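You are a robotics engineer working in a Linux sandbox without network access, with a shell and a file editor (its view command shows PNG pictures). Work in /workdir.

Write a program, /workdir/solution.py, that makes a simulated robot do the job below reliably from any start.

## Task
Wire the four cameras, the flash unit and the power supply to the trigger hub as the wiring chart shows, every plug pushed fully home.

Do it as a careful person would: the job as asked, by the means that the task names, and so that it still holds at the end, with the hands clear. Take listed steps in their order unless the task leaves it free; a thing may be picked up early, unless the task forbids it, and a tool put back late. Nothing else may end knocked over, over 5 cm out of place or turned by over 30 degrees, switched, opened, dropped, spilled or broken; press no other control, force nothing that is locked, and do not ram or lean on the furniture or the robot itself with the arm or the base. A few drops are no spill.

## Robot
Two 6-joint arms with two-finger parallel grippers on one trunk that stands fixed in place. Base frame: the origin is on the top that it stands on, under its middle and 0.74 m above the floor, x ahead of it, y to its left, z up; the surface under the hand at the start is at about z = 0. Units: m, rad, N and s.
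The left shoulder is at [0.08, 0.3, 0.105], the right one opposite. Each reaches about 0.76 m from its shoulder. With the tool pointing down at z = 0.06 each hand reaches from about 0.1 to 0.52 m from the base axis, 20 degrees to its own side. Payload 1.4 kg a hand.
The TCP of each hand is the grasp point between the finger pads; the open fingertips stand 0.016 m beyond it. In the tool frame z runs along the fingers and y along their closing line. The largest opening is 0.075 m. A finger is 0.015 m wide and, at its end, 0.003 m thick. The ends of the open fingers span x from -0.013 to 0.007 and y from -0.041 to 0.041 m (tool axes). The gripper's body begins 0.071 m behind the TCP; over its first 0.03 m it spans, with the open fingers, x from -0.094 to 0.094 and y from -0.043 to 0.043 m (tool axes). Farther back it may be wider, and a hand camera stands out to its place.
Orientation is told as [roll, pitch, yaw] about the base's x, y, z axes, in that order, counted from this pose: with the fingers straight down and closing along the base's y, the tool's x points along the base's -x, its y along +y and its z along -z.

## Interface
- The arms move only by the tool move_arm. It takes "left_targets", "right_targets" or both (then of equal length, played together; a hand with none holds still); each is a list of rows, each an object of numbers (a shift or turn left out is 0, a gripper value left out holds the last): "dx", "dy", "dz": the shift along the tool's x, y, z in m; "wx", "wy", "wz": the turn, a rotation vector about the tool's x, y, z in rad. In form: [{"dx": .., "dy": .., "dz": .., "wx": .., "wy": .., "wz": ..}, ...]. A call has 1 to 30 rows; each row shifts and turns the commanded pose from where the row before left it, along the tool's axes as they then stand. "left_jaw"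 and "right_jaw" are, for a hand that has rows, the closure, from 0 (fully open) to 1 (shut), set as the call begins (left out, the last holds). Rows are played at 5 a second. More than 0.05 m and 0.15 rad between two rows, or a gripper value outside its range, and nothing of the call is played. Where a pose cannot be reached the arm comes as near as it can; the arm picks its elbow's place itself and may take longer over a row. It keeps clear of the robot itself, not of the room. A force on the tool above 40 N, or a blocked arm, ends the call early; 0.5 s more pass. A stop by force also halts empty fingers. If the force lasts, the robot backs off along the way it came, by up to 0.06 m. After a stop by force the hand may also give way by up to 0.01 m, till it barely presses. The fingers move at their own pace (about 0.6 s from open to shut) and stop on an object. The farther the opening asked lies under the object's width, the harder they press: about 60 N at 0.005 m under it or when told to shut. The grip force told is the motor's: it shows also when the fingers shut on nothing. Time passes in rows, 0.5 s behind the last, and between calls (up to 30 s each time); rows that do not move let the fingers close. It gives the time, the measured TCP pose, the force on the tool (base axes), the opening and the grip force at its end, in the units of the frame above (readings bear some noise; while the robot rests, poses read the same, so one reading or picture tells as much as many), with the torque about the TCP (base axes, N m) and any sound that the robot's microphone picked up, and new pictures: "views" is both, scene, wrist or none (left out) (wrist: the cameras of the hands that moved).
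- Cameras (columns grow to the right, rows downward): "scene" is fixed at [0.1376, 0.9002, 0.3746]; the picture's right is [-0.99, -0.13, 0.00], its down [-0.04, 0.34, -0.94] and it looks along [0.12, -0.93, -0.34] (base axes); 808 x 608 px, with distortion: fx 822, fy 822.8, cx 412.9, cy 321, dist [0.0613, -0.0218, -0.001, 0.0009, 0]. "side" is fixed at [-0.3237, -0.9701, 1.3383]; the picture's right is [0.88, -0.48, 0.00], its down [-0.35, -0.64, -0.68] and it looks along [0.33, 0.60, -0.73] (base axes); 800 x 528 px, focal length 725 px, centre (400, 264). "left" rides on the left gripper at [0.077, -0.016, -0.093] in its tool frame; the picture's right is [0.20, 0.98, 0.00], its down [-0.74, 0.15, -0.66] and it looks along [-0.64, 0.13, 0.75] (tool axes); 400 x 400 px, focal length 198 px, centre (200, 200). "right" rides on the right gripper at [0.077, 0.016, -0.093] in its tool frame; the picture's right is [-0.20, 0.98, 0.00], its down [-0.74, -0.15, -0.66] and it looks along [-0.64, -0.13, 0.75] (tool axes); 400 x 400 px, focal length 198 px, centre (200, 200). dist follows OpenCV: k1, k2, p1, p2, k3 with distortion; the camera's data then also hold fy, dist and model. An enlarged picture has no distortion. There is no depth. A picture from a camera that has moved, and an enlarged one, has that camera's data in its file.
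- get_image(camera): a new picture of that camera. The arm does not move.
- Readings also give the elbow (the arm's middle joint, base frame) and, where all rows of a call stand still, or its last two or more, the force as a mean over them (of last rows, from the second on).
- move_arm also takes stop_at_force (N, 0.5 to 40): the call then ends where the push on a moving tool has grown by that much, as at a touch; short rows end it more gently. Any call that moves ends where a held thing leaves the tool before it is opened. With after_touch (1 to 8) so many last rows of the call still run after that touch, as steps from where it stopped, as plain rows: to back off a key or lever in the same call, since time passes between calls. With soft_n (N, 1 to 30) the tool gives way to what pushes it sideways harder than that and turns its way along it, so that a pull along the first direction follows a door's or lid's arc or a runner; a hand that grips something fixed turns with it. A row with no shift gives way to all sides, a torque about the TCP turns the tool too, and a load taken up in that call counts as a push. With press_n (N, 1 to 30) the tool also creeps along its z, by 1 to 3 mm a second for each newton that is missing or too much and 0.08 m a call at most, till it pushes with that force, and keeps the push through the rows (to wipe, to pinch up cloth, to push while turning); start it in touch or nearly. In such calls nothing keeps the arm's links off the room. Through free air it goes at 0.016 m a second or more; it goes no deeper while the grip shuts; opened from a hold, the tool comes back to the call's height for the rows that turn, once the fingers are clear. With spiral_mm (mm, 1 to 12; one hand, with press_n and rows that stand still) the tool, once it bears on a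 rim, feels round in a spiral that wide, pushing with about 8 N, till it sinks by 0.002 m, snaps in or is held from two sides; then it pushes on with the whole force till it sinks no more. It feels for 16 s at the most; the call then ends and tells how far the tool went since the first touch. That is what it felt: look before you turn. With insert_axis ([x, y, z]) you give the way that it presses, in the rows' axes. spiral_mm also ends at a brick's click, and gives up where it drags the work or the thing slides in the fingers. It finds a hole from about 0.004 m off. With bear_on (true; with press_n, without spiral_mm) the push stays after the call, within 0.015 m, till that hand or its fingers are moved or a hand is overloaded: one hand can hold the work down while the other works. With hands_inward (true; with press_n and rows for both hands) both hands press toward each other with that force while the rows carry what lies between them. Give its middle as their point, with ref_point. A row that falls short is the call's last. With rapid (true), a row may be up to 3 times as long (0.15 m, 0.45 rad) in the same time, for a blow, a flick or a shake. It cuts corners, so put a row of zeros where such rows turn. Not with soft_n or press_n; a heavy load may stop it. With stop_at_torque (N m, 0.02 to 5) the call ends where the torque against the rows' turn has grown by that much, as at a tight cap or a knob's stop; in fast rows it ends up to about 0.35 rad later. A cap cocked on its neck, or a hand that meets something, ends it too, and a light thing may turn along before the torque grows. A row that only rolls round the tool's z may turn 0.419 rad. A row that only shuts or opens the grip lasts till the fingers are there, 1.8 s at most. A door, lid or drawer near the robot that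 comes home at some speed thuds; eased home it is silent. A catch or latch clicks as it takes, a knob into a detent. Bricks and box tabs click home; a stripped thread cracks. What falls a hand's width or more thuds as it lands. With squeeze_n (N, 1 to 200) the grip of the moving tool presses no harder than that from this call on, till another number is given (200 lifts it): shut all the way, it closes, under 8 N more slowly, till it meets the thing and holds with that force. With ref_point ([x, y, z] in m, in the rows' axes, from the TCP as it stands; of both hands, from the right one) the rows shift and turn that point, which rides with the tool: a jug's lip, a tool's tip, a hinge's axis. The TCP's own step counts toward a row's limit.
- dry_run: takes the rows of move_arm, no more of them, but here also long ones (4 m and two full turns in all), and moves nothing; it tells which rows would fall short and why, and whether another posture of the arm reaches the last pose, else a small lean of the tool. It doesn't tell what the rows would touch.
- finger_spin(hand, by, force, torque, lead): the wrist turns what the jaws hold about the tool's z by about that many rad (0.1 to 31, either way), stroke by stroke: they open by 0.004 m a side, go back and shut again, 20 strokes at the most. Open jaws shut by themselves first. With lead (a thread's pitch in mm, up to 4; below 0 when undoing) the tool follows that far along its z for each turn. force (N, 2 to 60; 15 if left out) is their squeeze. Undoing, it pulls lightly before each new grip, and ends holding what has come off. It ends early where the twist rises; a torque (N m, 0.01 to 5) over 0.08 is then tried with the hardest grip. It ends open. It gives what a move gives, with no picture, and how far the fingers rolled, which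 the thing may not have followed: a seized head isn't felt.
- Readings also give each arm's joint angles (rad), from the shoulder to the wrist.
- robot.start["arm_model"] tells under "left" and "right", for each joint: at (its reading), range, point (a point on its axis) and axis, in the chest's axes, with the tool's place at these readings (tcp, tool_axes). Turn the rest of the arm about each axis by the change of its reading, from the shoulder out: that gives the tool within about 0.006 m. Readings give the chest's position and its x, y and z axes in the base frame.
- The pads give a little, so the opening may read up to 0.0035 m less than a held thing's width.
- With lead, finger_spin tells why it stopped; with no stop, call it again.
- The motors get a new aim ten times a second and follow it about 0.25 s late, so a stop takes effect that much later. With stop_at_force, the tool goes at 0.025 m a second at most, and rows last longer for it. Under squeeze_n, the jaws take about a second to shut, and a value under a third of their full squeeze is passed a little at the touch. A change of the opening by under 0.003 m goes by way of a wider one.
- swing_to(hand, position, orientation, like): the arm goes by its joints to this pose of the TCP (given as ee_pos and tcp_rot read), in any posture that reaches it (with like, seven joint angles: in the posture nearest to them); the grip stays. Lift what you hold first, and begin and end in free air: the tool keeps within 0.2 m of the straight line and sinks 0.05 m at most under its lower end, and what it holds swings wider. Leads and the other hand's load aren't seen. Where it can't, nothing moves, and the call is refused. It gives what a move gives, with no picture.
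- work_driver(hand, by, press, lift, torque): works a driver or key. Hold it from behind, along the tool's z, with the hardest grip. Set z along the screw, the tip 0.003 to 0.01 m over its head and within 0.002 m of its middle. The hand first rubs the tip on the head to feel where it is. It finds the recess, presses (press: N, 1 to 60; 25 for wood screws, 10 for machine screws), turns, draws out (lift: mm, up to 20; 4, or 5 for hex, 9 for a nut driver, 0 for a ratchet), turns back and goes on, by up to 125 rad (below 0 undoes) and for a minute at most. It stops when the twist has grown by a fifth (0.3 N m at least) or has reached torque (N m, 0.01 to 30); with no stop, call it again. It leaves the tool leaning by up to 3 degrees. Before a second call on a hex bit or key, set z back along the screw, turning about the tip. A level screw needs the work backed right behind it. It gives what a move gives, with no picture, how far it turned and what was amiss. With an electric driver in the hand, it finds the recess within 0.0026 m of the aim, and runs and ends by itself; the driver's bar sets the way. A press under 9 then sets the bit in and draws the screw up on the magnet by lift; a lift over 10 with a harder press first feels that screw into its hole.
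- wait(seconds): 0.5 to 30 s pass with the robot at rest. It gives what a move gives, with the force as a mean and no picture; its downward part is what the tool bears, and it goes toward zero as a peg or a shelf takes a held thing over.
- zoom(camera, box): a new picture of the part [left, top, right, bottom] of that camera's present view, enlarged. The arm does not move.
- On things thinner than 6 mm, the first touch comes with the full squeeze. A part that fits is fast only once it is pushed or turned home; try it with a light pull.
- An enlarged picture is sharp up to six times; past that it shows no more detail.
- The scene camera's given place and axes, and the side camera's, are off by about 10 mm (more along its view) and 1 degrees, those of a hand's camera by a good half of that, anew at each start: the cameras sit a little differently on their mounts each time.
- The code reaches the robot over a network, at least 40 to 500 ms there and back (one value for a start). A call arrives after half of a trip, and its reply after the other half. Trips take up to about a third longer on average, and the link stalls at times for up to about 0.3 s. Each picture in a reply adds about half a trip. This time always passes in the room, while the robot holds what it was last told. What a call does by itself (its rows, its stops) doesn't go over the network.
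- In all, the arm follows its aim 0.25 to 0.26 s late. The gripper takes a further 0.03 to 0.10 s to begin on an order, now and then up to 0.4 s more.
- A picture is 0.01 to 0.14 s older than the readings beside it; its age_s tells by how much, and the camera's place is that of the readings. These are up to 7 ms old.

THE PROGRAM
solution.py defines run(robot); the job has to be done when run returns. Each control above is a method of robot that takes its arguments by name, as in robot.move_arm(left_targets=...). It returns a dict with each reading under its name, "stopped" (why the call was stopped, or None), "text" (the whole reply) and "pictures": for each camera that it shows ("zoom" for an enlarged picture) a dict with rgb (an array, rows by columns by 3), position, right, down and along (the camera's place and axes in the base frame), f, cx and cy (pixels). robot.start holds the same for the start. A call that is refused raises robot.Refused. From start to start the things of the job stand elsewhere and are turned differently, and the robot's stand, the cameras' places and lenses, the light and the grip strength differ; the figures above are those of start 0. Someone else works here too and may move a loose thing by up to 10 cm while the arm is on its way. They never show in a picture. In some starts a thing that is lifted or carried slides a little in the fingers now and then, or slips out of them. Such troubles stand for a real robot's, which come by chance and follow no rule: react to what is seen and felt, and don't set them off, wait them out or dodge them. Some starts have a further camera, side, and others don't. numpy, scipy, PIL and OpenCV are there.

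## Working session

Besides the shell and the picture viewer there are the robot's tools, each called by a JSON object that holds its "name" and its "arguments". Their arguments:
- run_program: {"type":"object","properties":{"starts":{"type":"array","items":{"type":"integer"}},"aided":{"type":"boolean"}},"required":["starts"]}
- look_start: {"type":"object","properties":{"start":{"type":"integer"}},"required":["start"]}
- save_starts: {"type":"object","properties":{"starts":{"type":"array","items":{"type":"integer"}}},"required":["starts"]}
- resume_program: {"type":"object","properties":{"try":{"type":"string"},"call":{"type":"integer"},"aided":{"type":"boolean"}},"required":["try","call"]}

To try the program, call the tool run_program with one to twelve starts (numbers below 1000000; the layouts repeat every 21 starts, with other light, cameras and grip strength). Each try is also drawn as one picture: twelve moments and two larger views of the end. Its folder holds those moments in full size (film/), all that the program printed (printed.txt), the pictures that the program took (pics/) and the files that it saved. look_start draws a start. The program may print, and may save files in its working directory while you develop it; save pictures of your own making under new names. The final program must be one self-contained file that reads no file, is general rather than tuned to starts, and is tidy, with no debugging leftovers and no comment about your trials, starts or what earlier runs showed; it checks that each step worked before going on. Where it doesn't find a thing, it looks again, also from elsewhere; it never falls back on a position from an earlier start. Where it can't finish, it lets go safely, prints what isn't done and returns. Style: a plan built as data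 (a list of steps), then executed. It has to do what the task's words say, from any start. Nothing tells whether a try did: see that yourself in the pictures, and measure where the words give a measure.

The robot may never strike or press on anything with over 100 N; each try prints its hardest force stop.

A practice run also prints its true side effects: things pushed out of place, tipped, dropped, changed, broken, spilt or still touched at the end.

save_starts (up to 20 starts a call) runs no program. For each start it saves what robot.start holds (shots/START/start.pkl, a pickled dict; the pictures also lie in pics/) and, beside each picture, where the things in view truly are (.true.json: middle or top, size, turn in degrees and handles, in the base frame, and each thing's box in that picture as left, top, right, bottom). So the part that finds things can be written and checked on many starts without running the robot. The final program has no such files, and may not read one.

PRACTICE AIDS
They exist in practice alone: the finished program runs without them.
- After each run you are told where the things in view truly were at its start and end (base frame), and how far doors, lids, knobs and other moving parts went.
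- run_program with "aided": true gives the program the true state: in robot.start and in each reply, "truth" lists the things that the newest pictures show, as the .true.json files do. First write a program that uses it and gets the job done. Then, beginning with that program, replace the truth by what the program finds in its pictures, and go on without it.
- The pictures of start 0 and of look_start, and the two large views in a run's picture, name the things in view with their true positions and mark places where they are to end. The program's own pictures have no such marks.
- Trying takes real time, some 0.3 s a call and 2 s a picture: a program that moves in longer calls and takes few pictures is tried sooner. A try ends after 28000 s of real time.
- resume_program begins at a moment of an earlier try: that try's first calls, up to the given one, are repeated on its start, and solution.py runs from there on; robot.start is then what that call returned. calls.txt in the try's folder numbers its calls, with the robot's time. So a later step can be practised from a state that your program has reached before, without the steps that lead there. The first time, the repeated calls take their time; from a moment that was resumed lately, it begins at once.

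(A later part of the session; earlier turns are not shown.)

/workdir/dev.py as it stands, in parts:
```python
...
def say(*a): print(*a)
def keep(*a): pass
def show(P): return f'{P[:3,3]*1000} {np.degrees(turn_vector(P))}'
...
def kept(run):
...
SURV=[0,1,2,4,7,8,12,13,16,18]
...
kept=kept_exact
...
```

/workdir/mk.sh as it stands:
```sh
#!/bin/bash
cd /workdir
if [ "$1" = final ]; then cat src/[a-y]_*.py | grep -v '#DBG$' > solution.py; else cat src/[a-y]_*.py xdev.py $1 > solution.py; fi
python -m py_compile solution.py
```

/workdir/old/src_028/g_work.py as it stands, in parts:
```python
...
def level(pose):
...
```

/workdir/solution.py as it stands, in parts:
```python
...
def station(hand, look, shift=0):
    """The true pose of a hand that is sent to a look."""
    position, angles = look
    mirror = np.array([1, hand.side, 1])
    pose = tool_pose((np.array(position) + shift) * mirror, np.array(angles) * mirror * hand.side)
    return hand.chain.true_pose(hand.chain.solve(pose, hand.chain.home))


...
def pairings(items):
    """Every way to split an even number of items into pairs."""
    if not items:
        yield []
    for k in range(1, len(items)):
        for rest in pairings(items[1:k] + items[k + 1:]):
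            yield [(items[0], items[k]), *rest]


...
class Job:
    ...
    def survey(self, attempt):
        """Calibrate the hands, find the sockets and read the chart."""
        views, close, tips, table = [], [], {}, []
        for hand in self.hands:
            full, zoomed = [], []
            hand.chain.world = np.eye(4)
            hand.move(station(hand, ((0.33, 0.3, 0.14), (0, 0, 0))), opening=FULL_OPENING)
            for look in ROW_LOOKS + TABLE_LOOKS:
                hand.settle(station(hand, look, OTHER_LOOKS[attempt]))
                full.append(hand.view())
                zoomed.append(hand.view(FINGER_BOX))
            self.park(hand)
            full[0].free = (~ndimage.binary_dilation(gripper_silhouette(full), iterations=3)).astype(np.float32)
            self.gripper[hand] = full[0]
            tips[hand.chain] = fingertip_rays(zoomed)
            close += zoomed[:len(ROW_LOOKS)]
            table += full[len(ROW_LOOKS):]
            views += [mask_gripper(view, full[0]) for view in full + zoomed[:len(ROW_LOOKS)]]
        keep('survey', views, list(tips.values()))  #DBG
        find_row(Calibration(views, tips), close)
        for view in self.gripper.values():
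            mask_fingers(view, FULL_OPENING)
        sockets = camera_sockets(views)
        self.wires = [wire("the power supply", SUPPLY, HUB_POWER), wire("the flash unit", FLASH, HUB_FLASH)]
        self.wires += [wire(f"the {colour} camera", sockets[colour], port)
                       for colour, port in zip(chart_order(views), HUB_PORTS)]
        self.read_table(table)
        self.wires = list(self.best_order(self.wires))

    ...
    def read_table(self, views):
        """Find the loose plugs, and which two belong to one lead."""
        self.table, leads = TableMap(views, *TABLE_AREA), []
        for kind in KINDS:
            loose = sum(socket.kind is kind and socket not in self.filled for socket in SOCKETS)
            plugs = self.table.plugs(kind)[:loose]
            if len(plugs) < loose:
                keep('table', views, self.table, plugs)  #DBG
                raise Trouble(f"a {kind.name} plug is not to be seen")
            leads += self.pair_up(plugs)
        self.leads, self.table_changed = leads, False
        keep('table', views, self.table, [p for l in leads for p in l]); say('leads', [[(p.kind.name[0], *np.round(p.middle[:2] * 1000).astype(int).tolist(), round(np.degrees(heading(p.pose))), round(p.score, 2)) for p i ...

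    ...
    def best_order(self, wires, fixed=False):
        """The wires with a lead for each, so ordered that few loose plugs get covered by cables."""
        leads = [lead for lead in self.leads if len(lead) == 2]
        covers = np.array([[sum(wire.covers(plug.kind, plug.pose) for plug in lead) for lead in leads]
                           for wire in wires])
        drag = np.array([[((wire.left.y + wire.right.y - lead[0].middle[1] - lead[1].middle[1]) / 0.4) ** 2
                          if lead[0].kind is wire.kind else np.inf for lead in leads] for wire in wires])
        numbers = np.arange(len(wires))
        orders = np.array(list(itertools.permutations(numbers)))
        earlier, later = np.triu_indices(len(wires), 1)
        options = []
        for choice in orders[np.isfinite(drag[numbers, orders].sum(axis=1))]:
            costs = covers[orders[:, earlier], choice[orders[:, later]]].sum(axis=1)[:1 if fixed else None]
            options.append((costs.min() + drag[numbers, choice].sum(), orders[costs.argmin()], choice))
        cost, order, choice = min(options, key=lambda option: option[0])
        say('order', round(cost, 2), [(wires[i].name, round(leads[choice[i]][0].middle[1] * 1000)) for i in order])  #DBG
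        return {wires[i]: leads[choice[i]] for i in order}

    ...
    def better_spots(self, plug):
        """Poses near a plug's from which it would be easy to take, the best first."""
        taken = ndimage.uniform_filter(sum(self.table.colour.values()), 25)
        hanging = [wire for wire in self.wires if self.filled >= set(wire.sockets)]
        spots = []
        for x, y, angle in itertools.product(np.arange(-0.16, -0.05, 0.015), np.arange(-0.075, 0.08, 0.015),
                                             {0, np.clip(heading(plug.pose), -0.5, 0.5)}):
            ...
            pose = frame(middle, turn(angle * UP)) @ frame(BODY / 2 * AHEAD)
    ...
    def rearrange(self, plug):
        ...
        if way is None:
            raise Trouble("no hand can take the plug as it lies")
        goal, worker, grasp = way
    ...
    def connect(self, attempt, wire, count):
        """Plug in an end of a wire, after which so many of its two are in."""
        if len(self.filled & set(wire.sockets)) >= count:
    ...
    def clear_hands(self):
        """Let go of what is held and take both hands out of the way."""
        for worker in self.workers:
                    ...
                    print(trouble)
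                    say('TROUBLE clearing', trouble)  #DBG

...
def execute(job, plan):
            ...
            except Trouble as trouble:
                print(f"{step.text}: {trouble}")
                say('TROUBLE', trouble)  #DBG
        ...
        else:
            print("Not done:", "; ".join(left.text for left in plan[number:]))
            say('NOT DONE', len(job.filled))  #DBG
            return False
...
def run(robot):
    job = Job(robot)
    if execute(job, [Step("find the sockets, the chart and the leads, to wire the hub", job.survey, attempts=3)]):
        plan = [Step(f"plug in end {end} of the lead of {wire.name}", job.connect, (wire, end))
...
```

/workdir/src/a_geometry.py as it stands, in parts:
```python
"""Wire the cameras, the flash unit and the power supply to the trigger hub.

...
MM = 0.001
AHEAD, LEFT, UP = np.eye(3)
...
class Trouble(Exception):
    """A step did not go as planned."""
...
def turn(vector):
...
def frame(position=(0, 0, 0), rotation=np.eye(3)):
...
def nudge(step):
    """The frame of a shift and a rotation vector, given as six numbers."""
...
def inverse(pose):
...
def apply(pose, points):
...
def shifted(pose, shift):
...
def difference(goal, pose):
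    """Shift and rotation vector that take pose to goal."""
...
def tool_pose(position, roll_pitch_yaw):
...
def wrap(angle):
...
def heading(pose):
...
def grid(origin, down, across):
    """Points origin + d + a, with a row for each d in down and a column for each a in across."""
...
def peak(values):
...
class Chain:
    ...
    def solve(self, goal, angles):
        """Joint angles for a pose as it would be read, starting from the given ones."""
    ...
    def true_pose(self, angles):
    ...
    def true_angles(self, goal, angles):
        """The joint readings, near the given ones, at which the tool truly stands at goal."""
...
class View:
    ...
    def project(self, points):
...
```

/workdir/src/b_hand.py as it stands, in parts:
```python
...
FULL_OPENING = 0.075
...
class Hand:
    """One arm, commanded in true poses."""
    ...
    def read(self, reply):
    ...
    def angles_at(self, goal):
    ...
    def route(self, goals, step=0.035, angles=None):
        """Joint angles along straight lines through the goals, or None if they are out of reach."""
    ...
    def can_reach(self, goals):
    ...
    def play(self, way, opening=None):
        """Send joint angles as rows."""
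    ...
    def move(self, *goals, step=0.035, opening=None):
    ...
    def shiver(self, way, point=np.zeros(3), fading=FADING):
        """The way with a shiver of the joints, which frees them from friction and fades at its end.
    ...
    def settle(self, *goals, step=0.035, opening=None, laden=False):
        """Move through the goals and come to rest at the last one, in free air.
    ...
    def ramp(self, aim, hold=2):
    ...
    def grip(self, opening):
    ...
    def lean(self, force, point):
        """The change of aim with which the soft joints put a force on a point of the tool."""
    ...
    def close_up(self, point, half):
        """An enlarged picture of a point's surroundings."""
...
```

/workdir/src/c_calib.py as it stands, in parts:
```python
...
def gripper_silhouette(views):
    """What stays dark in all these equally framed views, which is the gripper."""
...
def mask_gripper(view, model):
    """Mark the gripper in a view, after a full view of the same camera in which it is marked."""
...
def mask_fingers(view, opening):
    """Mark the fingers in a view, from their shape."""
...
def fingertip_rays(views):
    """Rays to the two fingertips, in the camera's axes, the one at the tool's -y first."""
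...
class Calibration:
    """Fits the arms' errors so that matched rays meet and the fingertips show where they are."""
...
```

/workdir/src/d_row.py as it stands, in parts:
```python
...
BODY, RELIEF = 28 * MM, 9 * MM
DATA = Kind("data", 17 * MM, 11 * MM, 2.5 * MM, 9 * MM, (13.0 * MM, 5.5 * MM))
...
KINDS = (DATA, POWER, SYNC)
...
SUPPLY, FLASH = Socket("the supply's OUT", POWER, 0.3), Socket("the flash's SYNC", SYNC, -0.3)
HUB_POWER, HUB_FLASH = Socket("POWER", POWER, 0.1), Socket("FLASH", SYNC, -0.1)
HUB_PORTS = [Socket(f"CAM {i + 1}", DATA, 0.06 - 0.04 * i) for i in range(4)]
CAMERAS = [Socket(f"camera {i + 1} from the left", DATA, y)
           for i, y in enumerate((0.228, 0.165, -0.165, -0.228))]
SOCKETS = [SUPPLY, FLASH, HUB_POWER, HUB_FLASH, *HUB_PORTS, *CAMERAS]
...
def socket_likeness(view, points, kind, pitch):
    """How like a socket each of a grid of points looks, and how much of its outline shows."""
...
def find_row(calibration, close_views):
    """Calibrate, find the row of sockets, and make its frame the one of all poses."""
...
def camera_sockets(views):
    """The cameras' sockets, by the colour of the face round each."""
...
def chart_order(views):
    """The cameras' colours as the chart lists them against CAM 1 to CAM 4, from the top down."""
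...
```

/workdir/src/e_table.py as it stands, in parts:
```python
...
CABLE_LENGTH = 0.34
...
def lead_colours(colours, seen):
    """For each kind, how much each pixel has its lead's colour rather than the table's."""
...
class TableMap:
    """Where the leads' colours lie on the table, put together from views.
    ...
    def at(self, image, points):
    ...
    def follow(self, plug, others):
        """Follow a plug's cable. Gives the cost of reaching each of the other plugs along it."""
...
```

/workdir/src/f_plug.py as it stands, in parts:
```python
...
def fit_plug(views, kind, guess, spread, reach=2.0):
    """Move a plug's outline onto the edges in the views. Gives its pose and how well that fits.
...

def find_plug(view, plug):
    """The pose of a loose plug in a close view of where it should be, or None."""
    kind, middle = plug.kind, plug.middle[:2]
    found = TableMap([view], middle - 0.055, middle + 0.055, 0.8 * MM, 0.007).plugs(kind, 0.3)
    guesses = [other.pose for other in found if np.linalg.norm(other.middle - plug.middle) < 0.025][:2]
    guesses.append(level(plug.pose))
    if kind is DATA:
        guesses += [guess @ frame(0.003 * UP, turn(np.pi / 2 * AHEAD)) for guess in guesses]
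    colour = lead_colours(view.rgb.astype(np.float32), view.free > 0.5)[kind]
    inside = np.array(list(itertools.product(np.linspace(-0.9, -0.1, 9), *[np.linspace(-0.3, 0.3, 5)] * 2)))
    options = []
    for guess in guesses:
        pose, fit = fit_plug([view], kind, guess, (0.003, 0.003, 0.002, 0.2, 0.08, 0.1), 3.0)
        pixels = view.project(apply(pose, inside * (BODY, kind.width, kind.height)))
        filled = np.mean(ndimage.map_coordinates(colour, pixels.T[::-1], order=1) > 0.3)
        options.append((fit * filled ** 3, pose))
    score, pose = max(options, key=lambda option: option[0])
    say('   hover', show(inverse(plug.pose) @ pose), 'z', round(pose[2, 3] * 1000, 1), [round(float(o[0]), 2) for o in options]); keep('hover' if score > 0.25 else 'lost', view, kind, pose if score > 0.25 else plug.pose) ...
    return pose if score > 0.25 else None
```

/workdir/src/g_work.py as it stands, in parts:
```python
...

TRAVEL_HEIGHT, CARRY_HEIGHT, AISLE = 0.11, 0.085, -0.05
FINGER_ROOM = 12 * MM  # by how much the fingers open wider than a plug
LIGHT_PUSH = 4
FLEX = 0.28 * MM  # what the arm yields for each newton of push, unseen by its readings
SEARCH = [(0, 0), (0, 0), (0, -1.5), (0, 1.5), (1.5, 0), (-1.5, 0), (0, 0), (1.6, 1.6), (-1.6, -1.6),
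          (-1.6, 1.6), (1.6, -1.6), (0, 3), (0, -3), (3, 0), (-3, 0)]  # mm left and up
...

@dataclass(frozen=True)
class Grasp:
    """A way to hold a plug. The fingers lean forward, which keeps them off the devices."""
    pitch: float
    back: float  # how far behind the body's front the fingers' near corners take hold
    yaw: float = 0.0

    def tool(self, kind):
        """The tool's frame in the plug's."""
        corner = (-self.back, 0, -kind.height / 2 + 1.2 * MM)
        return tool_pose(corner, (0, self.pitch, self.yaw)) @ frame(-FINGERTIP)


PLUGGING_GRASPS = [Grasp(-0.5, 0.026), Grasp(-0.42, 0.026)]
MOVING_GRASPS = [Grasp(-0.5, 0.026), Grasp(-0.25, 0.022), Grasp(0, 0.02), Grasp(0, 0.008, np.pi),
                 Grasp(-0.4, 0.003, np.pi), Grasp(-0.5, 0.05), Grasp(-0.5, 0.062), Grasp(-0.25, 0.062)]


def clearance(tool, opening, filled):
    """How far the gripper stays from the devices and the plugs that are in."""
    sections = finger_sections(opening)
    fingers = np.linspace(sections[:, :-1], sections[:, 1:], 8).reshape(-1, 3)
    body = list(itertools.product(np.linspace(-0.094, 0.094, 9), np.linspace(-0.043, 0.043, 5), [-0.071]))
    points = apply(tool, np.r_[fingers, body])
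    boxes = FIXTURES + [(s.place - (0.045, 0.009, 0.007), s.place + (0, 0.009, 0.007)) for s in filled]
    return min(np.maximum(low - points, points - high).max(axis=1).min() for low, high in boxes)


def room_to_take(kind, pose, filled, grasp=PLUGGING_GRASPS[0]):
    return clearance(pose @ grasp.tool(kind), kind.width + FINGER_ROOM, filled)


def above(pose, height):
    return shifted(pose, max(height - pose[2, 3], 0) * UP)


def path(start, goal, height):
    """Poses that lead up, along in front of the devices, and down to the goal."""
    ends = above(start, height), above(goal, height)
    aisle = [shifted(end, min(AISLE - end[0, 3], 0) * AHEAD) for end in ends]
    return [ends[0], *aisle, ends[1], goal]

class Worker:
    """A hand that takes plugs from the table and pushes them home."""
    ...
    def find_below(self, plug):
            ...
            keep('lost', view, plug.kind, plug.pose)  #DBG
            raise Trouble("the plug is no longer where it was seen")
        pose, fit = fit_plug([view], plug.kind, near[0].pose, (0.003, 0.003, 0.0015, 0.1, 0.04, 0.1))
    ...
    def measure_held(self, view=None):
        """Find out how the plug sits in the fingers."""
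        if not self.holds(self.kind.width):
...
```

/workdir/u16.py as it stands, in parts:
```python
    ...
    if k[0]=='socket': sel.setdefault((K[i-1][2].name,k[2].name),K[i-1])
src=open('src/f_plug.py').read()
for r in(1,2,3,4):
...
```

```bash
cd /workdir && python - <<'E'
s=open('src/f_plug.py').read()
a=s.index('def find_plug')
s=s[:a]+'''def find_plug(view, plug):
    """The pose of a loose plug in a close view of where it should be, or None."""
    kind, middle = plug.kind, plug.middle[:2]
    found = TableMap([view], middle - 0.055, middle + 0.055, 0.8 * MM, 0.007).plugs(kind, 0.3)
    guesses = [other.pose for other in found if np.linalg.norm(other.middle - plug.middle) < 0.025][:2]
    rolls = [(np.eye(4), 1.0)] + [(frame(0.003 * UP, turn(np.pi / 2 * AHEAD)), 0.8)] * (kind is DATA)
    colour = sum(lead_colours(view.rgb.astype(np.float32), view.free > 0.5).values())
    inside = np.array(list(itertools.product(np.linspace(-0.9, -0.1, 9), *[np.linspace(-0.3, 0.3, 5)] * 2)))
    best, least = None, 0.25
    scores = []  #DBG
    for guess, (roll, trust) in itertools.product(guesses + [level(plug.pose)], rolls):
        pose, fit = fit_plug([view], kind, guess @ roll, (0.003, 0.003, 0.002, 0.2, 0.08, 0.1), 3.0)
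        pixels = view.project(apply(pose, inside * (BODY, kind.width, kind.height)))
        score = trust * fit * np.mean(ndimage.map_coordinates(colour, pixels.T[::-1], order=1) > 0.3) ** 3
        scores.append(round(float(score), 2))  #DBG
        if score > least and np.linalg.norm(apply(pose, -BODY / 2 * AHEAD) - plug.middle) < 0.025:
            best, least = pose, score
    say('   hover', *([] if best is None else [show(inverse(plug.pose) @ best), 'z', round(best[2, 3] * 1000, 1)]), scores); keep('lost' if best is None else 'hover', view, kind, plug.pose if best is None else best)  #DBG
    return best


'''
open('src/f_plug.py','w').write(s)

s=open('src/g_work.py').read()
s=s.replace("TRAVEL_HEIGHT, CARRY_HEIGHT, AISLE = 0.11, 0.085, -0.05\n","TRAVEL_HEIGHT, CARRY_HEIGHT, AISLE = 0.11, 0.085, -0.05\nHOVER = 0.07 * UP  # from a grasp to where the hand looks at the plug\n")
s=s.replace("PLUGGING_GRASPS = [Grasp(-0.5, 0.026), Grasp(-0.42, 0.026)]","PLUGGING_GRASPS = [Grasp(-0.5, 0.026), Grasp(-0.6, 0.026), Grasp(-0.44, 0.026)]")
a=s.index('class Worker:')
s=s[:a]+'''@dataclass
class Seat:
    """How a plug and the hand stood when the plug had been pushed home."""
    worker: object
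    tool: np.ndarray
    plug: np.ndarray
    fit: float = 0.0


class Worker:
    """A hand that takes plugs from the table and pushes them home."""

    def __init__(self, hand):
        self.hand = hand
        self.kind = None
        self.held = None  # the held plug's frame in the tool's
        self.depth = 0.0  # the x at which this hand has felt the devices' faces

    def look(self, pose, half=42):
        """An enlarged picture of a plug's surroundings."""
        return mask_fingers(self.hand.close_up(apply(pose, -BODY / 2 * AHEAD), half), self.hand.opening)

    def hover(self, kind, tool):
        """Go, ready to close on a plug, to above this pose."""
        self.kind = kind
        self.hand.settle(*path(self.hand.pose, shifted(tool, HOVER), TRAVEL_HEIGHT), opening=kind.width + FINGER_ROOM)

    # ------------------------------------------------------------ taking

    def find(self, plug, grasp):
        """Look from close above for a loose plug. Gives its pose, or None."""
        self.hover(plug.kind, level(plug.pose) @ grasp.tool(plug.kind))
        return find_plug(self.look(plug.pose, 45), plug)

    def take(self, pose, grasp):
        """Close the fingers on the plug below the hand."""
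        hand, tool = self.hand, grasp.tool(self.kind)

        def resting(pose):
            """The level pose that is as high as the plug where the fingers hold it."""
            rise = np.clip(-0.02 * pose[2, 0], self.kind.height / 2 - 0.0015 - pose[2, 3], 0.005)
            return shifted(level(pose), rise * UP)

        for _ in range(3):
            hand.settle(resting(pose) @ tool, step=0.02)
            view = self.look(pose)
            seen, fit = fit_plug([view], self.kind, pose, (0.002, 0.002, 0.0015, 0.1, 0.04, 0.06))
            pose = seen if fit > 0.3 else pose
            off = (inverse(resting(pose)) @ hand.pose @ inverse(tool))[:3, 3]
            say('   down', off * 1000, 'z', round(pose[2, 3] * 1000, 1), round(fit, 2), hand.force); keep('down', view, self.kind, seen)  #DBG
            if np.linalg.norm(off) < 0.0025:
                break
        self.held = inverse(tool) @ frame(-off * (1, 0, 1))
        hand.grip(0)
        say('   closed', round(hand.opening * 1000, 1), hand.force)  #DBG
        if hand.opening > self.kind.width + 0.5 * MM:
            self.take_higher()
        if not 0.002 < hand.opening < self.kind.width + 0.5 * MM:
            raise Trouble("the fingers did not get hold of the plug alone")

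    def take_higher(self):
        """Close the fingers again, over a cable that lies beside the plug."""
        hand = self.hand
        plug = hand.pose @ self.held
        hand.grip(hand.opening + 0.006)
        hand.settle(shifted(hand.pose, 0.005 * UP))
        self.held = inverse(hand.pose) @ plug
        hand.grip(0)
        say('   closed higher', round(hand.opening * 1000, 1), hand.force)  #DBG

    def holds(self, width):
        return abs(self.hand.opening - width + 1.2 * MM) < 1.3 * MM

    def measure_held(self, view=None):
        """Find out how the plug sits in the fingers, and make sure that it can go home like that."""
        if not self.holds(self.kind.width):
            raise Trouble("the fingers do not hold the plug by its sides")
        view = view or self.look(self.hand.pose @ self.held)
        slides = [(0, 0, 0), (0.005, 0, 0), (-0.005, 0, 0), (0, 0.004, -0.2), (0, -0.004, 0.2)]
        fits = [fit_plug([view], self.kind, view.tool @ self.held @ nudge([x, 0, z, 0, tilt, 0]),
                         (0.002, 0.0004, 0.002, 0.015, 0.05, 0.01)) for x, z, tilt in slides]
        pose, fit = max(fits, key=lambda option: option[1] + 0.1 * (option is fits[0]))
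        say('   held', show(inverse(view.tool @ self.held) @ pose), [round(f[1], 2) for f in fits]); keep('held', view, self.kind, pose)  #DBG
        self.held = inverse(view.tool) @ pose

    def carry(self, pose):
        """Bring the held plug to a pose."""
        self.hand.move(*path(self.hand.pose, pose @ inverse(self.held), CARRY_HEIGHT), step=0.025)

    def shift(self, pose):
        """Bring the held plug to a pose near by, just above the table."""
        goal = shifted(pose, 0.002 * UP) @ inverse(self.held)
        self.hand.move(shifted(self.hand.pose, 0.012 * UP), shifted(goal, 0.012 * UP), goal, step=0.012)

    def lay_flat(self, first_side, filled):
        """Tip a plug that stands on its narrow side so far that it falls flat when it is let go."""
        plug = self.hand.pose @ self.held
        for side in (first_side, -first_side):
            goals = [shifted(plug, height * UP) @ frame(rotation=turn(roll * side * AHEAD)) @ inverse(self.held)
                     for height, roll in ((0.025, 0), (0.025, 0.8), (0.012, 0.8))]
            if clearance(goals[-1], 0.03, filled) > 0.002 and self.hand.can_reach(goals):
                self.hand.move(*goals, step=0.012)
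                return True
        return False

    def let_go(self):
        """Open the fingers a little and draw them back."""
        hand, self.held = self.hand, None
        hand.grip(min(hand.opening + FINGER_ROOM, 0.035))
        hand.move(shifted(hand.pose, -0.03 * hand.pose[:3, 2]), step=0.02)

    # ------------------------------------------------------------ plugging in

    def tool_at(self, tip):
        """The tool's pose at which the held plug points straight at the row with its tip there."""
        return frame(tip - self.kind.tip * AHEAD) @ inverse(self.held)

    @property
    def tip(self):
        return apply(self.hand.pose @ self.held, self.kind.tip * AHEAD)

    def check_hold(self, socket, view=None):
        self.measure_held(view)
        if clearance(frame(socket.place) @ inverse(self.held), self.hand.opening, ()) < 0.0005:
            raise Trouble("the plug sits too deep in the fingers")

    def sight(self, socket):
        """Look at a socket over the held plug. Gives the eye's place and the ray, 1 long in x."""
        hand, place = self.hand, socket.place + self.depth * AHEAD
        eye = (inverse(self.held) @ hand.chain.mount)[:3, 3] - self.kind.tip * AHEAD
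        over = np.array([-0.010 - self.kind.tip, 0, 0.015]) - eye
        hand.settle(self.tool_at(place - eye - over * (0.012 - eye[0]) / over[0]), step=0.02, laden=True)
        view = self.look(hand.pose @ self.held @ frame(0.01 * AHEAD), 36)
        self.check_hold(socket, view)
        pitch = 0.1 * MM
        steps = np.arange(-140, 141) * pitch
        points = grid(socket.place, np.outer(steps, UP), np.outer(steps, LEFT))
        likeness, shown = socket_likeness(view, points, socket.kind, pitch)
        best = peak(likeness * np.exp(-np.sum((points - socket.place) ** 2, axis=2) / 0.009 ** 2))
        say('   socket', (points[best] - socket.place) * 1000, round(float(likeness[best]), 2), round(float(shown[best]), 2)); keep('socket', view, socket, points[best])  #DBG
        ray = (points[best] if likeness[best] > 0.3 else socket.place) - view.eye
        return view.eye, ray / ray[0]

    def line_up(self, tip):
        for _ in range(3):
            self.hand.settle(self.tool_at(tip), step=0.005, laden=True)
            say('   line up', (self.tip - tip) * 1000)  #DBG
            if np.linalg.norm((self.tip - tip)[1:]) < 1.0 * MM:
                break

    def press(self, aim, force):
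        """Give the plug a short push, from an aim at which it just touches. Tells how deep its tip then is."""
        newton = self.hand.lean(AHEAD, apply(self.held, self.kind.tip * AHEAD))
        rise = np.linspace(LIGHT_PUSH, force, int((force - LIGHT_PUSH) / 3) + 2)
        self.hand.play([aim + push * newton for push in (*rise, *rise[::-1])])
        say('     F', force, self.tip * 1000, self.hand.force, self.hand.snapped)  #DBG
        return self.tip[0] - LIGHT_PUSH * FLEX

    def push(self, place):
        """Push the plug at this place of the face. Tells whether it snapped home."""
        hand, point = self.hand, apply(self.held, self.kind.tip * AHEAD)
        self.line_up(place - 0.005 * AHEAD)
        newton = hand.lean(AHEAD, point)
        way = hand.plan([self.tool_at(place + 0.0015 * AHEAD)], step=0.0013)
        hand.snapped = False
        hand.play(hand.shiver(way + [way[-1] + push * newton for push in np.linspace(0.5, 2.5, 5)], point))
        say('   touch', (self.tip - place) * 1000, hand.force, hand.snapped)  #DBG
        touched = self.press(way[-1], LIGHT_PUSH + 1)
        if self.press(way[-1], 13) < touched + 1.2 * MM and not hand.snapped:
            self.depth = touched
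        else:
            for force in (18, 22, 26):
                if not hand.snapped:
                    self.press(way[-1], force)
        if hand.snapped:
            return True
        for pull in (0, 4, 8):
            hand.ramp(way[0] - pull * newton)
            if self.tip[0] < self.depth - 0.001:
                break
        return False

    def plug_in(self, socket):
        """Carry the held plug to its socket and push it home."""
        self.check_hold(socket)
        self.carry(frame(socket.place - (self.kind.tip + 0.03) * AHEAD))
        self.check_hold(socket)
        for number, (left, up) in enumerate(SEARCH):
            if number % 3 == 0:
                eye, ray = self.sight(socket)
            say('  try', number, left, up, 'depth', round(self.depth * 1000, 1))  #DBG
            if self.push(eye + ray * (self.depth - eye[0]) + (0, left * MM, up * MM)):
                self.hand.ramp(self.hand.angles)
                say('  HOME', socket.name, 'after', number + 1)  #DBG
                return Seat(self, self.hand.pose, self.hand.pose @ self.held)
        raise Trouble(f"the plug did not go into {socket.name}")

    # ------------------------------------------------------------ checking

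    def see_seat(self, kind, seat):
        """The pose of a plug in its socket, and how well that fits."""
        self.hover(kind, seat.tool)
        view, loose = self.look(seat.plug, 30), 0.0003 if seat.fit else 0.002
        pose, fit = fit_plug([view], kind, seat.plug, (0.002, 0.002, loose, 0.03, 0.05, 0.06))
        say('   seat', seat.plug[:3, 3] * 1000, show(inverse(seat.plug) @ pose), round(seat.fit, 2), round(fit, 2)); keep('seat', view, kind, pose)  #DBG
        return pose, fit

    def press_again(self, seat, out):
        """Push home a plug below the hand that has come out by so much. Tells whether it was still there."""
        hand = self.hand
        hand.settle(shifted(seat.tool, -out * AHEAD), step=0.02)
        self.held, hand.snapped = inverse(seat.tool) @ seat.plug, False
        hand.grip(0)
        if not self.holds(self.kind.width):
            return False
        aim = hand.angles_at(seat.tool)
        depths = [self.press(aim, force) for force in (12, 19)]
        hand.ramp(hand.angles)
        say('   PRESSED again', (hand.pose[:3, 3] - seat.tool[:3, 3]) * 1000, hand.snapped)  #DBG
        if hand.pose[0, 3] < seat.tool[0, 3] - 0.002:
            raise Trouble("the plug did not go home again")
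        return True


'''
s=s.replace("        depths = [self.press(aim, force) for force in (12, 19)]\n","        for force in (12, 19):\n            self.press(aim, force)\n")
s=s.replace('"""Find out how the plug sits in the fingers, and make sure that it can go home like that."""','"""Find out how the plug sits in the fingers."""')
open('src/g_work.py','w').write(s)
E
cat > src/h_job.py <<'E'
# ---------------------------------------------------------------- the job

# Poses of the left hand in the base frame; the right hand's are their mirror images.
ROW_LOOKS = [((0.33, 0.34, 0.13), (0, -0.25, -0.35)), ((0.31, 0.26, 0.09), (0, -0.45, 0.25)),
             ((0.30, 0.20, 0.20), (0, -0.40, -0.45)), ((0.33, 0.14, 0.09), (0.2, -0.45, 0)),
             ((0.30, 0.06, 0.13), (-0.2, -0.3, 0.5)), ((0.32, 0.0, 0.09), (0, -0.45, -0.5))]
TABLE_LOOKS = [((0.28, 0.03, 0.13), (0, 0, -1.4)), ((0.28, 0.15, 0.15), (0, 0, -1.4)),
               ((0.28, 0.28, 0.15), (0, 0, -1.4)), ((0.28, 0.41, 0.15), (0, 0, -1.3))]
PARKED = ((0.30, 0.38, 0.15), (0, 0, -0.3))
OTHER_LOOKS = [(0, 0, 0), (0.04, 0.04, -0.01), (-0.02, -0.04, -0.02), (0.03, 0.09, 0)]  # shifts for looking again
FINGER_BOX = (100, 80, 300, 280)
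TABLE_AREA = ((-0.34, -0.62), (0.09, 0.62))
TOO_NEAR = 0.021  # a plug that is taken from nearer a plugged cable than this may hook it


def station(hand, look, shift=0):
    """The true pose of a hand that is sent to a look."""
    position, angles = look
    mirror = np.array([1, hand.side, 1])
    pose = tool_pose((np.array(position) + shift) * mirror, np.array(angles) * mirror * hand.side)
    return hand.chain.true_pose(hand.chain.solve(pose, hand.chain.home))


class Wire:
    """A connection that the chart asks for. Seen from above, its cable will hang as half an ellipse."""

    def __init__(self, name, *sockets):
        self.name, self.kind = name, sockets[0].kind
        self.sockets = sorted(sockets, key=lambda socket: -socket.y)
        self.middle = np.array([-BODY - RELIEF, (sockets[0].y + sockets[1].y) / 2])
        half = abs(sockets[0].y - sockets[1].y) / 2
        self.axes = np.array([np.sqrt(2 * (CABLE_LENGTH / np.pi) ** 2 - half ** 2), half])
        turns = np.linspace(0, np.pi, 70)
        self.course = self.middle + self.axes * np.c_[-np.sin(turns), np.cos(turns)]

    def distance(self, pose):
        """How near the cable comes to a plug on the table."""
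        plug = apply(pose, np.outer(np.linspace(-0.045, 0.005, 8), AHEAD))[:, None, :2]
        return np.linalg.norm(plug - self.course, axis=2).min()

    def outwardness(self, pose):
        """Under 1 for a plug inside the cable's loop, and over 1 outside it."""
        return np.linalg.norm((apply(pose, -0.02 * AHEAD)[:2] - self.middle) / self.axes)

    def blocks(self, plug):
        """Whether the plugged lead is in the way of taking this plug."""
        room = room_to_take(plug.kind, plug.pose, self.sockets)
        return self.distance(plug.pose) < TOO_NEAR or room < min(0.003, room_to_take(plug.kind, plug.pose, ()))

    def hindrance(self, pose):
        return np.exp(-(self.distance(pose) / 0.03) ** 2) + 0.15 * (self.outwardness(pose) < 1)


def pairings(items):
    """Every way to split an even number of items into pairs."""
    if not items:
        yield []
    for k in range(1, len(items)):
        for rest in pairings(items[1:k] + items[k + 1:]):
            yield [(items[0], items[k]), *rest]


def apart(pose, other):
    """How far a plug's middle moves from one pose to the other, with something added for its turn."""
    middles = apply(pose, -BODY / 2 * AHEAD), apply(other, -BODY / 2 * AHEAD)
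    return np.linalg.norm(middles[0] - middles[1]) + 0.02 * abs(wrap(heading(pose) - heading(other)))


class Job:
    """The steps of the job. Each tells whether it is done or has to be run again."""

    def __init__(self, robot):
        self.hands = [Hand(robot, name) for name in ("left", "right")]
        self.workers = [Worker(hand) for hand in self.hands]
        self.gripper = {}  # for each hand, a full view in which its open gripper is marked
        self.wires = []
        self.filled = {}  # the seat of the plug in each socket that has one
        self.table, self.table_changed = None, True
        self.leads = []  # for each lead its loose plugs, from left to right
        self.doubted = []  # plugs that were not there at a closer look

    @property
    def hanging(self):
        return [wire for wire in self.wires if all(socket in self.filled for socket in wire.sockets)]

    # ------------------------------------------------------------ looking

    def park(self, hand):
        hand.move(above(hand.pose, TRAVEL_HEIGHT), station(hand, PARKED), opening=FULL_OPENING)

    def survey(self, attempt):
        """Calibrate the hands, find the sockets and read the chart."""
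        views, close, tips, table = [], [], {}, []
        for hand in self.hands:
            full, zoomed = [], []
            hand.chain.world = np.eye(4)
            hand.move(station(hand, ((0.33, 0.3, 0.14), (0, 0, 0))), opening=FULL_OPENING)
            for look in ROW_LOOKS + TABLE_LOOKS:
                hand.settle(station(hand, look, OTHER_LOOKS[attempt]))
                full.append(hand.view())
                zoomed.append(hand.view(FINGER_BOX))
            self.park(hand)
            full[0].free = (~ndimage.binary_dilation(gripper_silhouette(full), iterations=3)).astype(np.float32)
            self.gripper[hand] = full[0]
            tips[hand.chain] = fingertip_rays(zoomed)
            close += zoomed[:len(ROW_LOOKS)]
            table += full[len(ROW_LOOKS):]
            views += [mask_gripper(view, full[0]) for view in full + zoomed[:len(ROW_LOOKS)]]
        keep('survey', views, list(tips.values()))  #DBG
        find_row(Calibration(views, tips), close)
        for view in self.gripper.values():
            mask_fingers(view, FULL_OPENING)
        sockets = camera_sockets(views)
        self.wires = [Wire("the power supply", SUPPLY, HUB_POWER), Wire("the flash unit", FLASH, HUB_FLASH)]
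        self.wires += [Wire(f"the {colour} camera", sockets[colour], port)
                       for colour, port in zip(chart_order(views), HUB_PORTS)]
        self.read_table(table)
        self.wires = list(self.best_order(self.wires))
        return True

    def scan(self, attempt):
        """Look the table over again, unless nothing has changed since the last time."""
        if not self.table_changed:
            return
        views = []
        for hand in self.hands:
            for look in reversed(TABLE_LOOKS):
                goal = station(hand, look, OTHER_LOOKS[attempt // 2 % len(OTHER_LOOKS)])
                hand.move(above(hand.pose, TRAVEL_HEIGHT), goal, opening=FULL_OPENING)
                views.append(mask_gripper(hand.view(), self.gripper[hand]))
            self.park(hand)
        self.read_table(views)

    def read_table(self, views):
        """Find the loose plugs, and which two belong to one lead."""
        self.table, leads = TableMap(views, *TABLE_AREA), []
        hints = [(plug, 1.15) for lead in self.leads for plug in lead] + [(plug, 0.65) for plug in self.doubted]
        for kind in KINDS:
            loose = sum(socket.kind is kind and socket not in self.filled for socket in SOCKETS)
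            plugs = self.table.plugs(kind, hints=[hint for hint in hints if hint[0].kind is kind])[:loose]
            if len(plugs) < loose:
                keep('table', views, self.table, plugs)  #DBG
                self.doubted = self.doubted[1:]
                raise Trouble(f"a {kind.name} plug is not to be seen")
            leads += self.pair_up(plugs)
        self.leads, self.table_changed = leads, False
        keep('table', views, self.table, [p for l in leads for p in l]); say('leads', [[(p.kind.name[0], *np.round(p.middle[:2] * 1000).astype(int).tolist(), round(np.degrees(heading(p.pose))), round(p.score, 2)) for p in l] for l in leads])  #DBG

    def pair_up(self, plugs):
        """Sort plugs of one kind into leads, by their cables and by how they lay before."""
        if len(plugs) <= 2:
            return [sorted(plugs, key=lambda plug: -plug.middle[1])] if plugs else []
        costs = np.array([self.table.follow(plug, plugs) for plug in plugs])
        costs = np.minimum((costs + costs.T) / 2, 25)
        earlier = [lead for lead in self.leads if len(lead) == 2 and lead[0].kind is plugs[0].kind]

        def cost(i, j):
            if j == len(plugs):
                return 0
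            a, b = plugs[i].pose, plugs[j].pose
            if not self.leads:
                beside = inverse(a) @ b
                return costs[i, j] + min(np.hypot(beside[0, 3], abs(beside[1, 3]) - 0.068) / 0.004, 8)
            return costs[i, j] + min([8] + [(min(apart(a, c.pose), 0.03) + min(apart(b, d.pose), 0.03)) / 0.0075
                                            for lead in earlier for c, d in (lead, lead[::-1])])

        options = pairings(list(range(len(plugs) + len(plugs) % 2)))
        options = sorted(options, key=lambda pairs: sum(cost(*pair) for pair in pairs)); say('  pairing', [round(float(sum(cost(*pair) for pair in pairs)), 1) for pairs in options[:3]])  #DBG
        best = min(options, key=lambda pairs: sum(cost(*pair) for pair in pairs))
        return [sorted([plugs[i] for i in pair if i < len(plugs)], key=lambda plug: -plug.middle[1]) for pair in best]

    # ------------------------------------------------------------ choosing

    def best_order(self, wires, fixed=False):
        """The wires with a lead for each, so ordered that few loose plugs get covered by cables."""
        leads = [lead for lead in self.leads if len(lead) == 2]
        covers = np.array([[sum(wire.hindrance(plug.pose) + wire.blocks(plug) for plug in lead) for lead in leads]
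                           for wire in wires])
        drag = np.array([[((wire.middle[1] - (lead[0].middle[1] + lead[1].middle[1]) / 2) / 0.06) ** 2
                          if lead[0].kind is wire.kind else np.inf for lead in leads] for wire in wires])
        numbers = np.arange(len(wires))
        orders = np.array(list(itertools.permutations(numbers)))
        earlier, later = np.triu_indices(len(wires), 1)
        options = []
        for choice in orders[np.isfinite(drag[numbers, orders].sum(axis=1))]:
            costs = covers[orders[:, earlier], choice[orders[:, later]]].sum(axis=1)[:1 if fixed else None]
            options.append((costs.min() + drag[numbers, choice].sum(), orders[costs.argmin()], choice))
        cost, order, choice = min(options, key=lambda option: option[0])
        if not fixed: say('order', round(cost, 2), [(wires[i].name, round(leads[choice[i]][0].middle[1] * 1000)) for i in order])  #DBG
        return {wires[i]: leads[choice[i]] for i in order}

    def lead_for(self, wire):
        """The loose plugs of the lead that is to make this connection."""
        fresh = [other for other in self.wires if not any(socket in self.filled for socket in other.sockets)]
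        if wire in fresh:
            return self.best_order(fresh, fixed=True)[wire]
        return next(lead for lead in self.leads if len(lead) == 1 and lead[0].kind is wire.kind)

    def next_ends(self, wire):
        """The plugs with which a wire can go on, each with its socket, the better one first.

        A plug that is carried past its partner would turn the lead over.
        """
        ends = list(zip(self.lead_for(wire), [socket for socket in wire.sockets if socket not in self.filled]))
        if len(ends) == 1:
            return ends
        options = []
        for side, (plug, socket), (other, _) in zip((1, -1), ends, ends[::-1]):
            outward = side * (socket.y - plug.middle[1])
            awkward = ((room_to_take(plug.kind, plug.pose, self.filled) < 0.002)
                       + 0.5 * (room_to_take(other.kind, other.pose, {socket}) < 0.004))
            options.append((outward, abs(outward - 0.06) + max(-outward, 0) + 0.2 * awkward, (plug, socket)))
        least = min(-0.02, max(option[0] for option in options))
        return [end for outward, _, end in sorted(options, key=lambda option: option[1]) if outward >= least]

    def way(self, kind, pose, goal, grasps, ask=True):
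        """The first hand and grasp with which a plug can be taken at a pose and brought to a goal."""
        middle = apply(inverse(self.hands[0].chain.world), (pose[:3, 3] + goal[:3, 3]) / 2)
        for grasp in grasps:
            start, end = level(pose) @ grasp.tool(kind), goal @ grasp.tool(kind)
            if room_to_take(kind, level(pose), self.filled, grasp) < 0.002 or clearance(end, kind.width, ()) < 0.0044:
                continue
            for worker in sorted(self.workers, key=lambda worker: -worker.hand.side * middle[1]):
                goals = path(worker.hand.pose, start, TRAVEL_HEIGHT) + path(start, end, CARRY_HEIGHT)
                if worker.hand.can_reach(goals) if ask else worker.hand.route(goals, 0.1):
                    return worker, grasp
        return None

    def better_spots(self, plug, socket=None, coming=()):
        """Poses near a plug's from which it would be easy to take, the best first."""
        clutter = ndimage.uniform_filter(sum(self.table.lying.values()), 25)
        over = [wire for wire in self.hanging if wire.distance(plug.pose) < TOO_NEAR]
        spots, now = [], heading(plug.pose)
        for x, y in itertools.product(np.arange(-0.22, -0.055, 0.0125), np.arange(-0.1, 0.11, 0.0125)):
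            middle = np.array([x, np.clip(plug.middle[1], -0.35, 0.35) + y, plug.kind.height / 2])
            shift = middle - plug.middle
            for angle in {0, np.clip(now + 7 * shift @ level(plug.pose)[:3, 1], -0.6, 0.6)}:
                pose = frame(middle, turn(angle * UP)) @ frame(BODY / 2 * AHEAD)
                stretch = sum(max(wire.outwardness(pose) - wire.outwardness(plug.pose), 0) for wire in over)
                cost = (np.linalg.norm(shift) / 0.05 + 3 * self.table.at(clutter, middle[None])[0]
                        + 0.5 * abs(wrap(angle - now)) + 5 * stretch
                        + 4 * sum(wire.hindrance(pose) for wire in (*self.hanging, *coming)))
                if np.linalg.norm(shift) > 0.025:
                    spots.append((cost, pose))
        sockets = [*self.filled, *(socket for wire in coming for socket in wire.sockets)]
        for _, pose in sorted(spots, key=lambda spot: spot[0]):
            short = frame(0.7 * pose[:3, 3] + 0.3 * plug.pose[:3, 3],
                          turn((heading(pose) + np.clip(0.4 * wrap(now - heading(pose)), -0.3, 0.3)) * UP))
            if room_to_take(plug.kind, pose, sockets) > 0.012 and (
                    socket is None or self.way(plug.kind, short, frame(socket.place), PLUGGING_GRASPS[:2], ask=False)):
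                yield pose

    # ------------------------------------------------------------ doing

    def take(self, worker, plug, grasp):
        """Take a loose plug, if a closer look shows it as it seemed to lie."""
        expected, self.table_changed = plug.pose, True
        pose = worker.find(plug, grasp)
        if pose is None:
            self.doubted.append(plug)
            raise Trouble("the plug is no longer where it was seen")
        plug.pose = pose
        if apart(pose, expected) > 0.02 or room_to_take(plug.kind, level(pose), self.filled, grasp) < 0:
            self.table_changed = False
            raise Trouble("the plug lies otherwise than it seemed")
        worker.take(pose, grasp)

    def rearrange(self, attempt, plug, socket=None, coming=()):
        """Move a plug to where it is easier to take."""
        first = attempt // 3 % 3
        grasps = MOVING_GRASPS[first:] + MOVING_GRASPS[:first]
        for goal in itertools.islice(self.better_spots(plug, socket, coming), 0, 24, 4):
            way = self.way(plug.kind, plug.pose, goal, grasps)
            if way:
                worker, grasp = way
                say('RELAY', plug.kind.name, plug.middle * 1000, round(np.degrees(heading(plug.pose))), '->', apply(goal, -BODY / 2 * AHEAD) * 1000, round(np.degrees(heading(goal))), worker.hand.name, grasp.pitch, grasp.back, round(grasp.yaw), [w.name for w in coming])  #DBG
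                self.take(worker, plug, grasp)
                worker.shift(goal)
                return
        self.table_changed = True
        raise Trouble("no hand can take the plug as it lies")

    def put_down(self, worker, plug, socket):
        """Take a held plug back the way it came, and lay it where it is easier to take."""
        if worker.hand.pose[2, 3] > 0.035:
            worker.carry(shifted(level(plug.pose), 0.004 * UP))
        for goal in itertools.islice(self.better_spots(plug, socket), 0, 24, 4):
            if worker.hand.can_reach([goal @ inverse(worker.held)]):
                worker.shift(goal)
                return

    def make_room(self, attempt, wire):
        """Move aside the other leads' plugs over which this wire's cable would come to hang."""
        self.scan(attempt)
        own = self.lead_for(wire)
        covered = [plug for lead in self.leads if lead is not own for plug in lead if wire.blocks(plug)]
        if covered:
            self.rearrange(attempt, covered[attempt % len(covered)], coming=[wire])
        return not covered

    def connect(self, attempt, wire, count):
        """Plug in an end of a wire, after which so many of its two are in."""
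        if sum(socket in self.filled for socket in wire.sockets) >= count:
            return True
        self.scan(attempt)
        ends = self.next_ends(wire)
        plug, socket = ends[attempt // 5 % len(ends)]
        covered = any(other.distance(plug.pose) < TOO_NEAR for other in self.hanging)
        way = self.way(plug.kind, plug.pose, frame(socket.place), PLUGGING_GRASPS)
        if way is None or (covered and attempt % 5 < 2) or attempt % 5 == 4:
            self.rearrange(attempt, plug, socket)
            return False
        worker, grasp = way
        say('PLACE', plug.kind.name, plug.middle * 1000, round(np.degrees(heading(plug.pose))), '->', socket.name, worker.hand.name, grasp.pitch, 'covered' * covered)  #DBG
        self.take(worker, plug, grasp)
        if plug.kind is DATA and worker.holds(DATA.height) and worker.lay_flat((-1) ** attempt, self.filled):
            say('TROUBLE laid flat')  #DBG
            return False
        try:
            seat = self.filled[socket] = worker.plug_in(socket)
        except Trouble:
            if worker.hand.opening > 0.003:
                self.put_down(worker, plug, socket)
            raise
        self.doubted = []
        worker.let_go()
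        seat.plug, seat.fit = worker.see_seat(socket.kind, seat)
        return True

    def inspect(self, attempt):
        """Look at every plug, and push home any that a tug at its cable has shifted."""
        for wire in self.wires:
            if not self.connect(attempt, wire, 1) or not self.connect(attempt, wire, 2):
                return False
        untouched = True
        for worker in self.workers:
            for socket in sorted(self.filled, key=lambda socket: socket.y * worker.hand.side):
                seat = self.filled[socket]
                if seat.worker is not worker:
                    continue
                pose, fit = worker.see_seat(socket.kind, seat)
                ends = np.outer([0, -BODY], AHEAD)
                if np.abs(apply(pose, ends) - apply(seat.plug, ends)).max() < 0.8 * MM and fit > 0.7 * seat.fit > 0:
                    continue
                untouched = False
                if not worker.press_again(seat, np.clip(seat.plug[0, 3] - pose[0, 3], 0, 0.005)):
                    del self.filled[socket]
                    self.table_changed = True
                    raise Trouble(f"the plug has come out of {socket.name}")
                worker.let_go()
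                seat.fit = 0
                seat.plug, seat.fit = worker.see_seat(socket.kind, seat)
            self.park(worker.hand)
        return untouched

    def clear_hands(self):
        """Let go of what is held and take both hands out of the way."""
        for worker in self.workers:
            hand = worker.hand
            for _ in range(3):
                try:
                    if worker.held is not None:
                        worker.let_go()
                    if np.linalg.norm(difference(station(hand, PARKED), hand.pose)[:3]) > 0.03:
                        self.park(hand)
                    break
                except Trouble as trouble:
                    print(trouble)
                    say('TROUBLE clearing', trouble)  #DBG


@dataclass
class Step:
    text: str
    action: object
    arguments: tuple = ()
    attempts: int = 15
    needed: bool = True


def attempt_step(job, step):
    """Run a step till it is done. Tells whether it was."""
    for attempt in range(step.attempts):
        try:
            if step.action(attempt, *step.arguments):
                return True
        except Trouble as trouble:
            print(f"{step.text}: {trouble}")
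            say('TROUBLE', trouble)  #DBG
        finally:
            job.clear_hands()
    return False


def execute(job, plan):
    """Do the steps in turn. Tells whether all that are needed have been done."""
    for number, step in enumerate(plan):
        if not attempt_step(job, step) and step.needed:
            print("Not done:", "; ".join(left.text for left in plan[number:] if left.needed))
            say('NOT DONE', len(job.filled))  #DBG
            return False
    return True


def run(robot):
    job = Job(robot)
    if not execute(job, [Step("find the sockets, the chart and the leads, to wire the hub", job.survey, attempts=3)]):
        return
    plan = []
    for wire in job.wires:
        plan += [Step(f"make room for the lead of {wire.name}", job.make_room, (wire,), attempts=5, needed=False),
                 Step(f"plug in one end of the lead of {wire.name}", job.connect, (wire, 1)),
                 Step(f"plug in the other end of the lead of {wire.name}", job.connect, (wire, 2))]
    plan.append(Step("make sure that every plug is still home", job.inspect, attempts=8))
    if execute(job, plan):
        print("All six leads are plugged in.")
E
./mk.sh && cat > u26.py <<'E'
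from dev import *
import io,contextlib
class R:
    def dry_run(s,**k): return dict(text='')
def job_of(run,s,idx=1):
    r=R(); r.start=pickle.load(open(f'shots/{s%21}/start.pkl','rb')); J=Job(r); K=kept(run); V=K[0][1]
    for h,v in zip(J.hands,(V[0],V[-1])):
        h.chain=v.chain; h.angles=h.aim=h.chain.true_angles(station(h,PARKED),h.chain.home)
    J.wires=[Wire('power',SUPPLY,HUB_POWER),Wire('flash',FLASH,HUB_FLASH)]+[Wire(n,CAMERAS[c],HUB_PORTS[p]) for n,c,p in(('red',0,0),('green',1,1),('blue',3,2),('yellow',2,3))]
    J.read_table(K[idx][1]); return J
if __name__=='__main__':
  for s in SURV:
    print('==',s); J=job_of(f'026_start{s}',s); O=J.best_order(J.wires); J.wires=list(O)
    for i,w in enumerate(J.wires):
        for w2 in J.wires[i+1:]:
            for p in O[w2]:
                if w.blocks(p):
                    t=time.time(); g=next(J.better_spots(p,None,[w])); print('   ',w.name,'blocks',w2.name,(p.middle*1000).round(),round(np.degrees(heading(p.pose))),round(w.distance(p.pose)*1000),'->',(apply(g,-BODY/2*AHEAD)*1000).round(),round(np.degrees(heading(g))),round(w.distance(g)*1000),round(time.time()-t,1))
E
python u26.py | grep -v "^leads" | cut -c1-200
```

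```text
== 0
  pairing [18.8, 58.9, 73.7]
order 20.16 [('yellow', -6), ('red', 194), ('green', 77), ('power', 379), ('blue', -165), ('flash', -316)]
    yellow blocks blue [ -89. -165.    6.] 15 2 -> [-107. -215.    6.] 0 53 0.2
    red blocks green [-106.   77.    6.] -35 2 -> [-107.    2.    6.] -34 60 0.2
== 1
  pairing [42.0, 54.7, 75.3]
order 16.85 [('yellow', -25), ('green', 95), ('red', 210), ('power', 241), ('blue', -176), ('flash', -338)]
    yellow blocks blue [-125. -176.    6.] -30 15 -> [-132. -214.    6.] -34 51 0.3
    green blocks red [-124.  141.    6.] -15 2 -> [-170.  191.    6.] 0 51 0.2
    green blocks power [-55. 175.   6.] -5 8 -> [-70. 212.   6.] 0 48 0.2
    red blocks power [-49. 241.   6.] -5 12 -> [-57. 279.   6.] 0 51 0.1
== 2
  pairing [42.0, 68.0, 73.7]
order 19.35 [('green', 90), ('yellow', -169), ('blue', -39), ('flash', -345), ('red', 236), ('power', 354)]
    green blocks red [-94. 169.   6.] 10 10 -> [-107.  206.    6.] 0 46 0.2
== 4
  pairing [15.1, 37.3, 72.3]
order 16.47 [('yellow', -150), ('blue', -24), ('green', 89), ('power', 252), ('flash', -328), ('red', 200)]
    green blocks red [-36. 200.   6.] -10 35 -> [-57. 225.   6.] -2 59 0.2
    green blocks red [-50. 134.   6.] -10 22 -> [-57. 109.   6.] 0 49 0.2
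    power blocks red [-50. 134.   6.] -10 29 -> [-57. 171.   6.] 0 51 0.2
== 7
  pairing [42.8, 72.3, 72.3]
order 17.5 [('yellow', -141), ('flash', -209), ('blue', 69), ('red', 215), ('green', 85), ('power', 374)]
    red blocks green [-120.   85.    6.] 15 3 -> [-157.   35.    6.] 0 49 0.2
== 8
  pairing [18.2, 73.7, 73.7]
order 13.54 [('yellow', -43), ('green', 92), ('red', 206), ('power', 356), ('blue', -161), ('flash', -273)]
    yellow blocks blue [-163. -161.    6.] 35 4 -> [-182. -211.    6.] 23 60 0.3
    green blocks red [-54. 139.   6.] 5 24 -> [-70. 114.   6.] 0 40 0.2
== 12
  pairing [22.2, 47.9, 73.3]
order 16.05 [('green', 84), ('yellow', -163), ('blue', -35), ('flash', -274), ('red', 229), ('power', 380)]
    green blocks red [-123.  170.    6.] 15 19 -> [-145.  195.    6.] 27 51 0.2
== 13
  pairing [21.2, 75.3, 75.3]
order 16.55 [('yellow', -24), ('green', 129), ('power', 255), ('red', 195), ('blue', -159), ('flash', -313)]
    yellow blocks blue [-133. -159.    6.] 35 3 -> [-157. -209.    6.] 24 49 0.2
    green blocks power [-33. 194.   6.] 25 17 -> [-57. 219.   6.] 0 54 0.3
    green blocks red [-171.  130.    6.] -25 2 -> [-220.  167.    6.] -20 57 0.3
    power blocks red [-148.  195.    6.] -25 4 -> [-220.  182.    6.] -34 54 0.3
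== 16
  pairing [13.1, 71.5, 72.2]
order 20.85 [('yellow', -11), ('red', 227), ('green', 94), ('power', 389), ('blue', -178), ('flash', -309)]
    yellow blocks blue [ -34. -178.    6.] -25 1 -> [ -70. -215.    6.] 0 50 0.2
    red blocks green [-48.  94.   6.] -15 30 -> [-57. 119.   6.] -6 52 0.2
== 18
  pairing [16.8, 37.5, 71.0]
order 14.08 [('blue', -144), ('yellow', -30), ('flash', -310), ('red', 202), ('green', 154), ('power', 342)]
    blue blocks yellow [-104.  -30.    6.] 35 9 -> [-132.    7.    6.] 34 56 0.3
```

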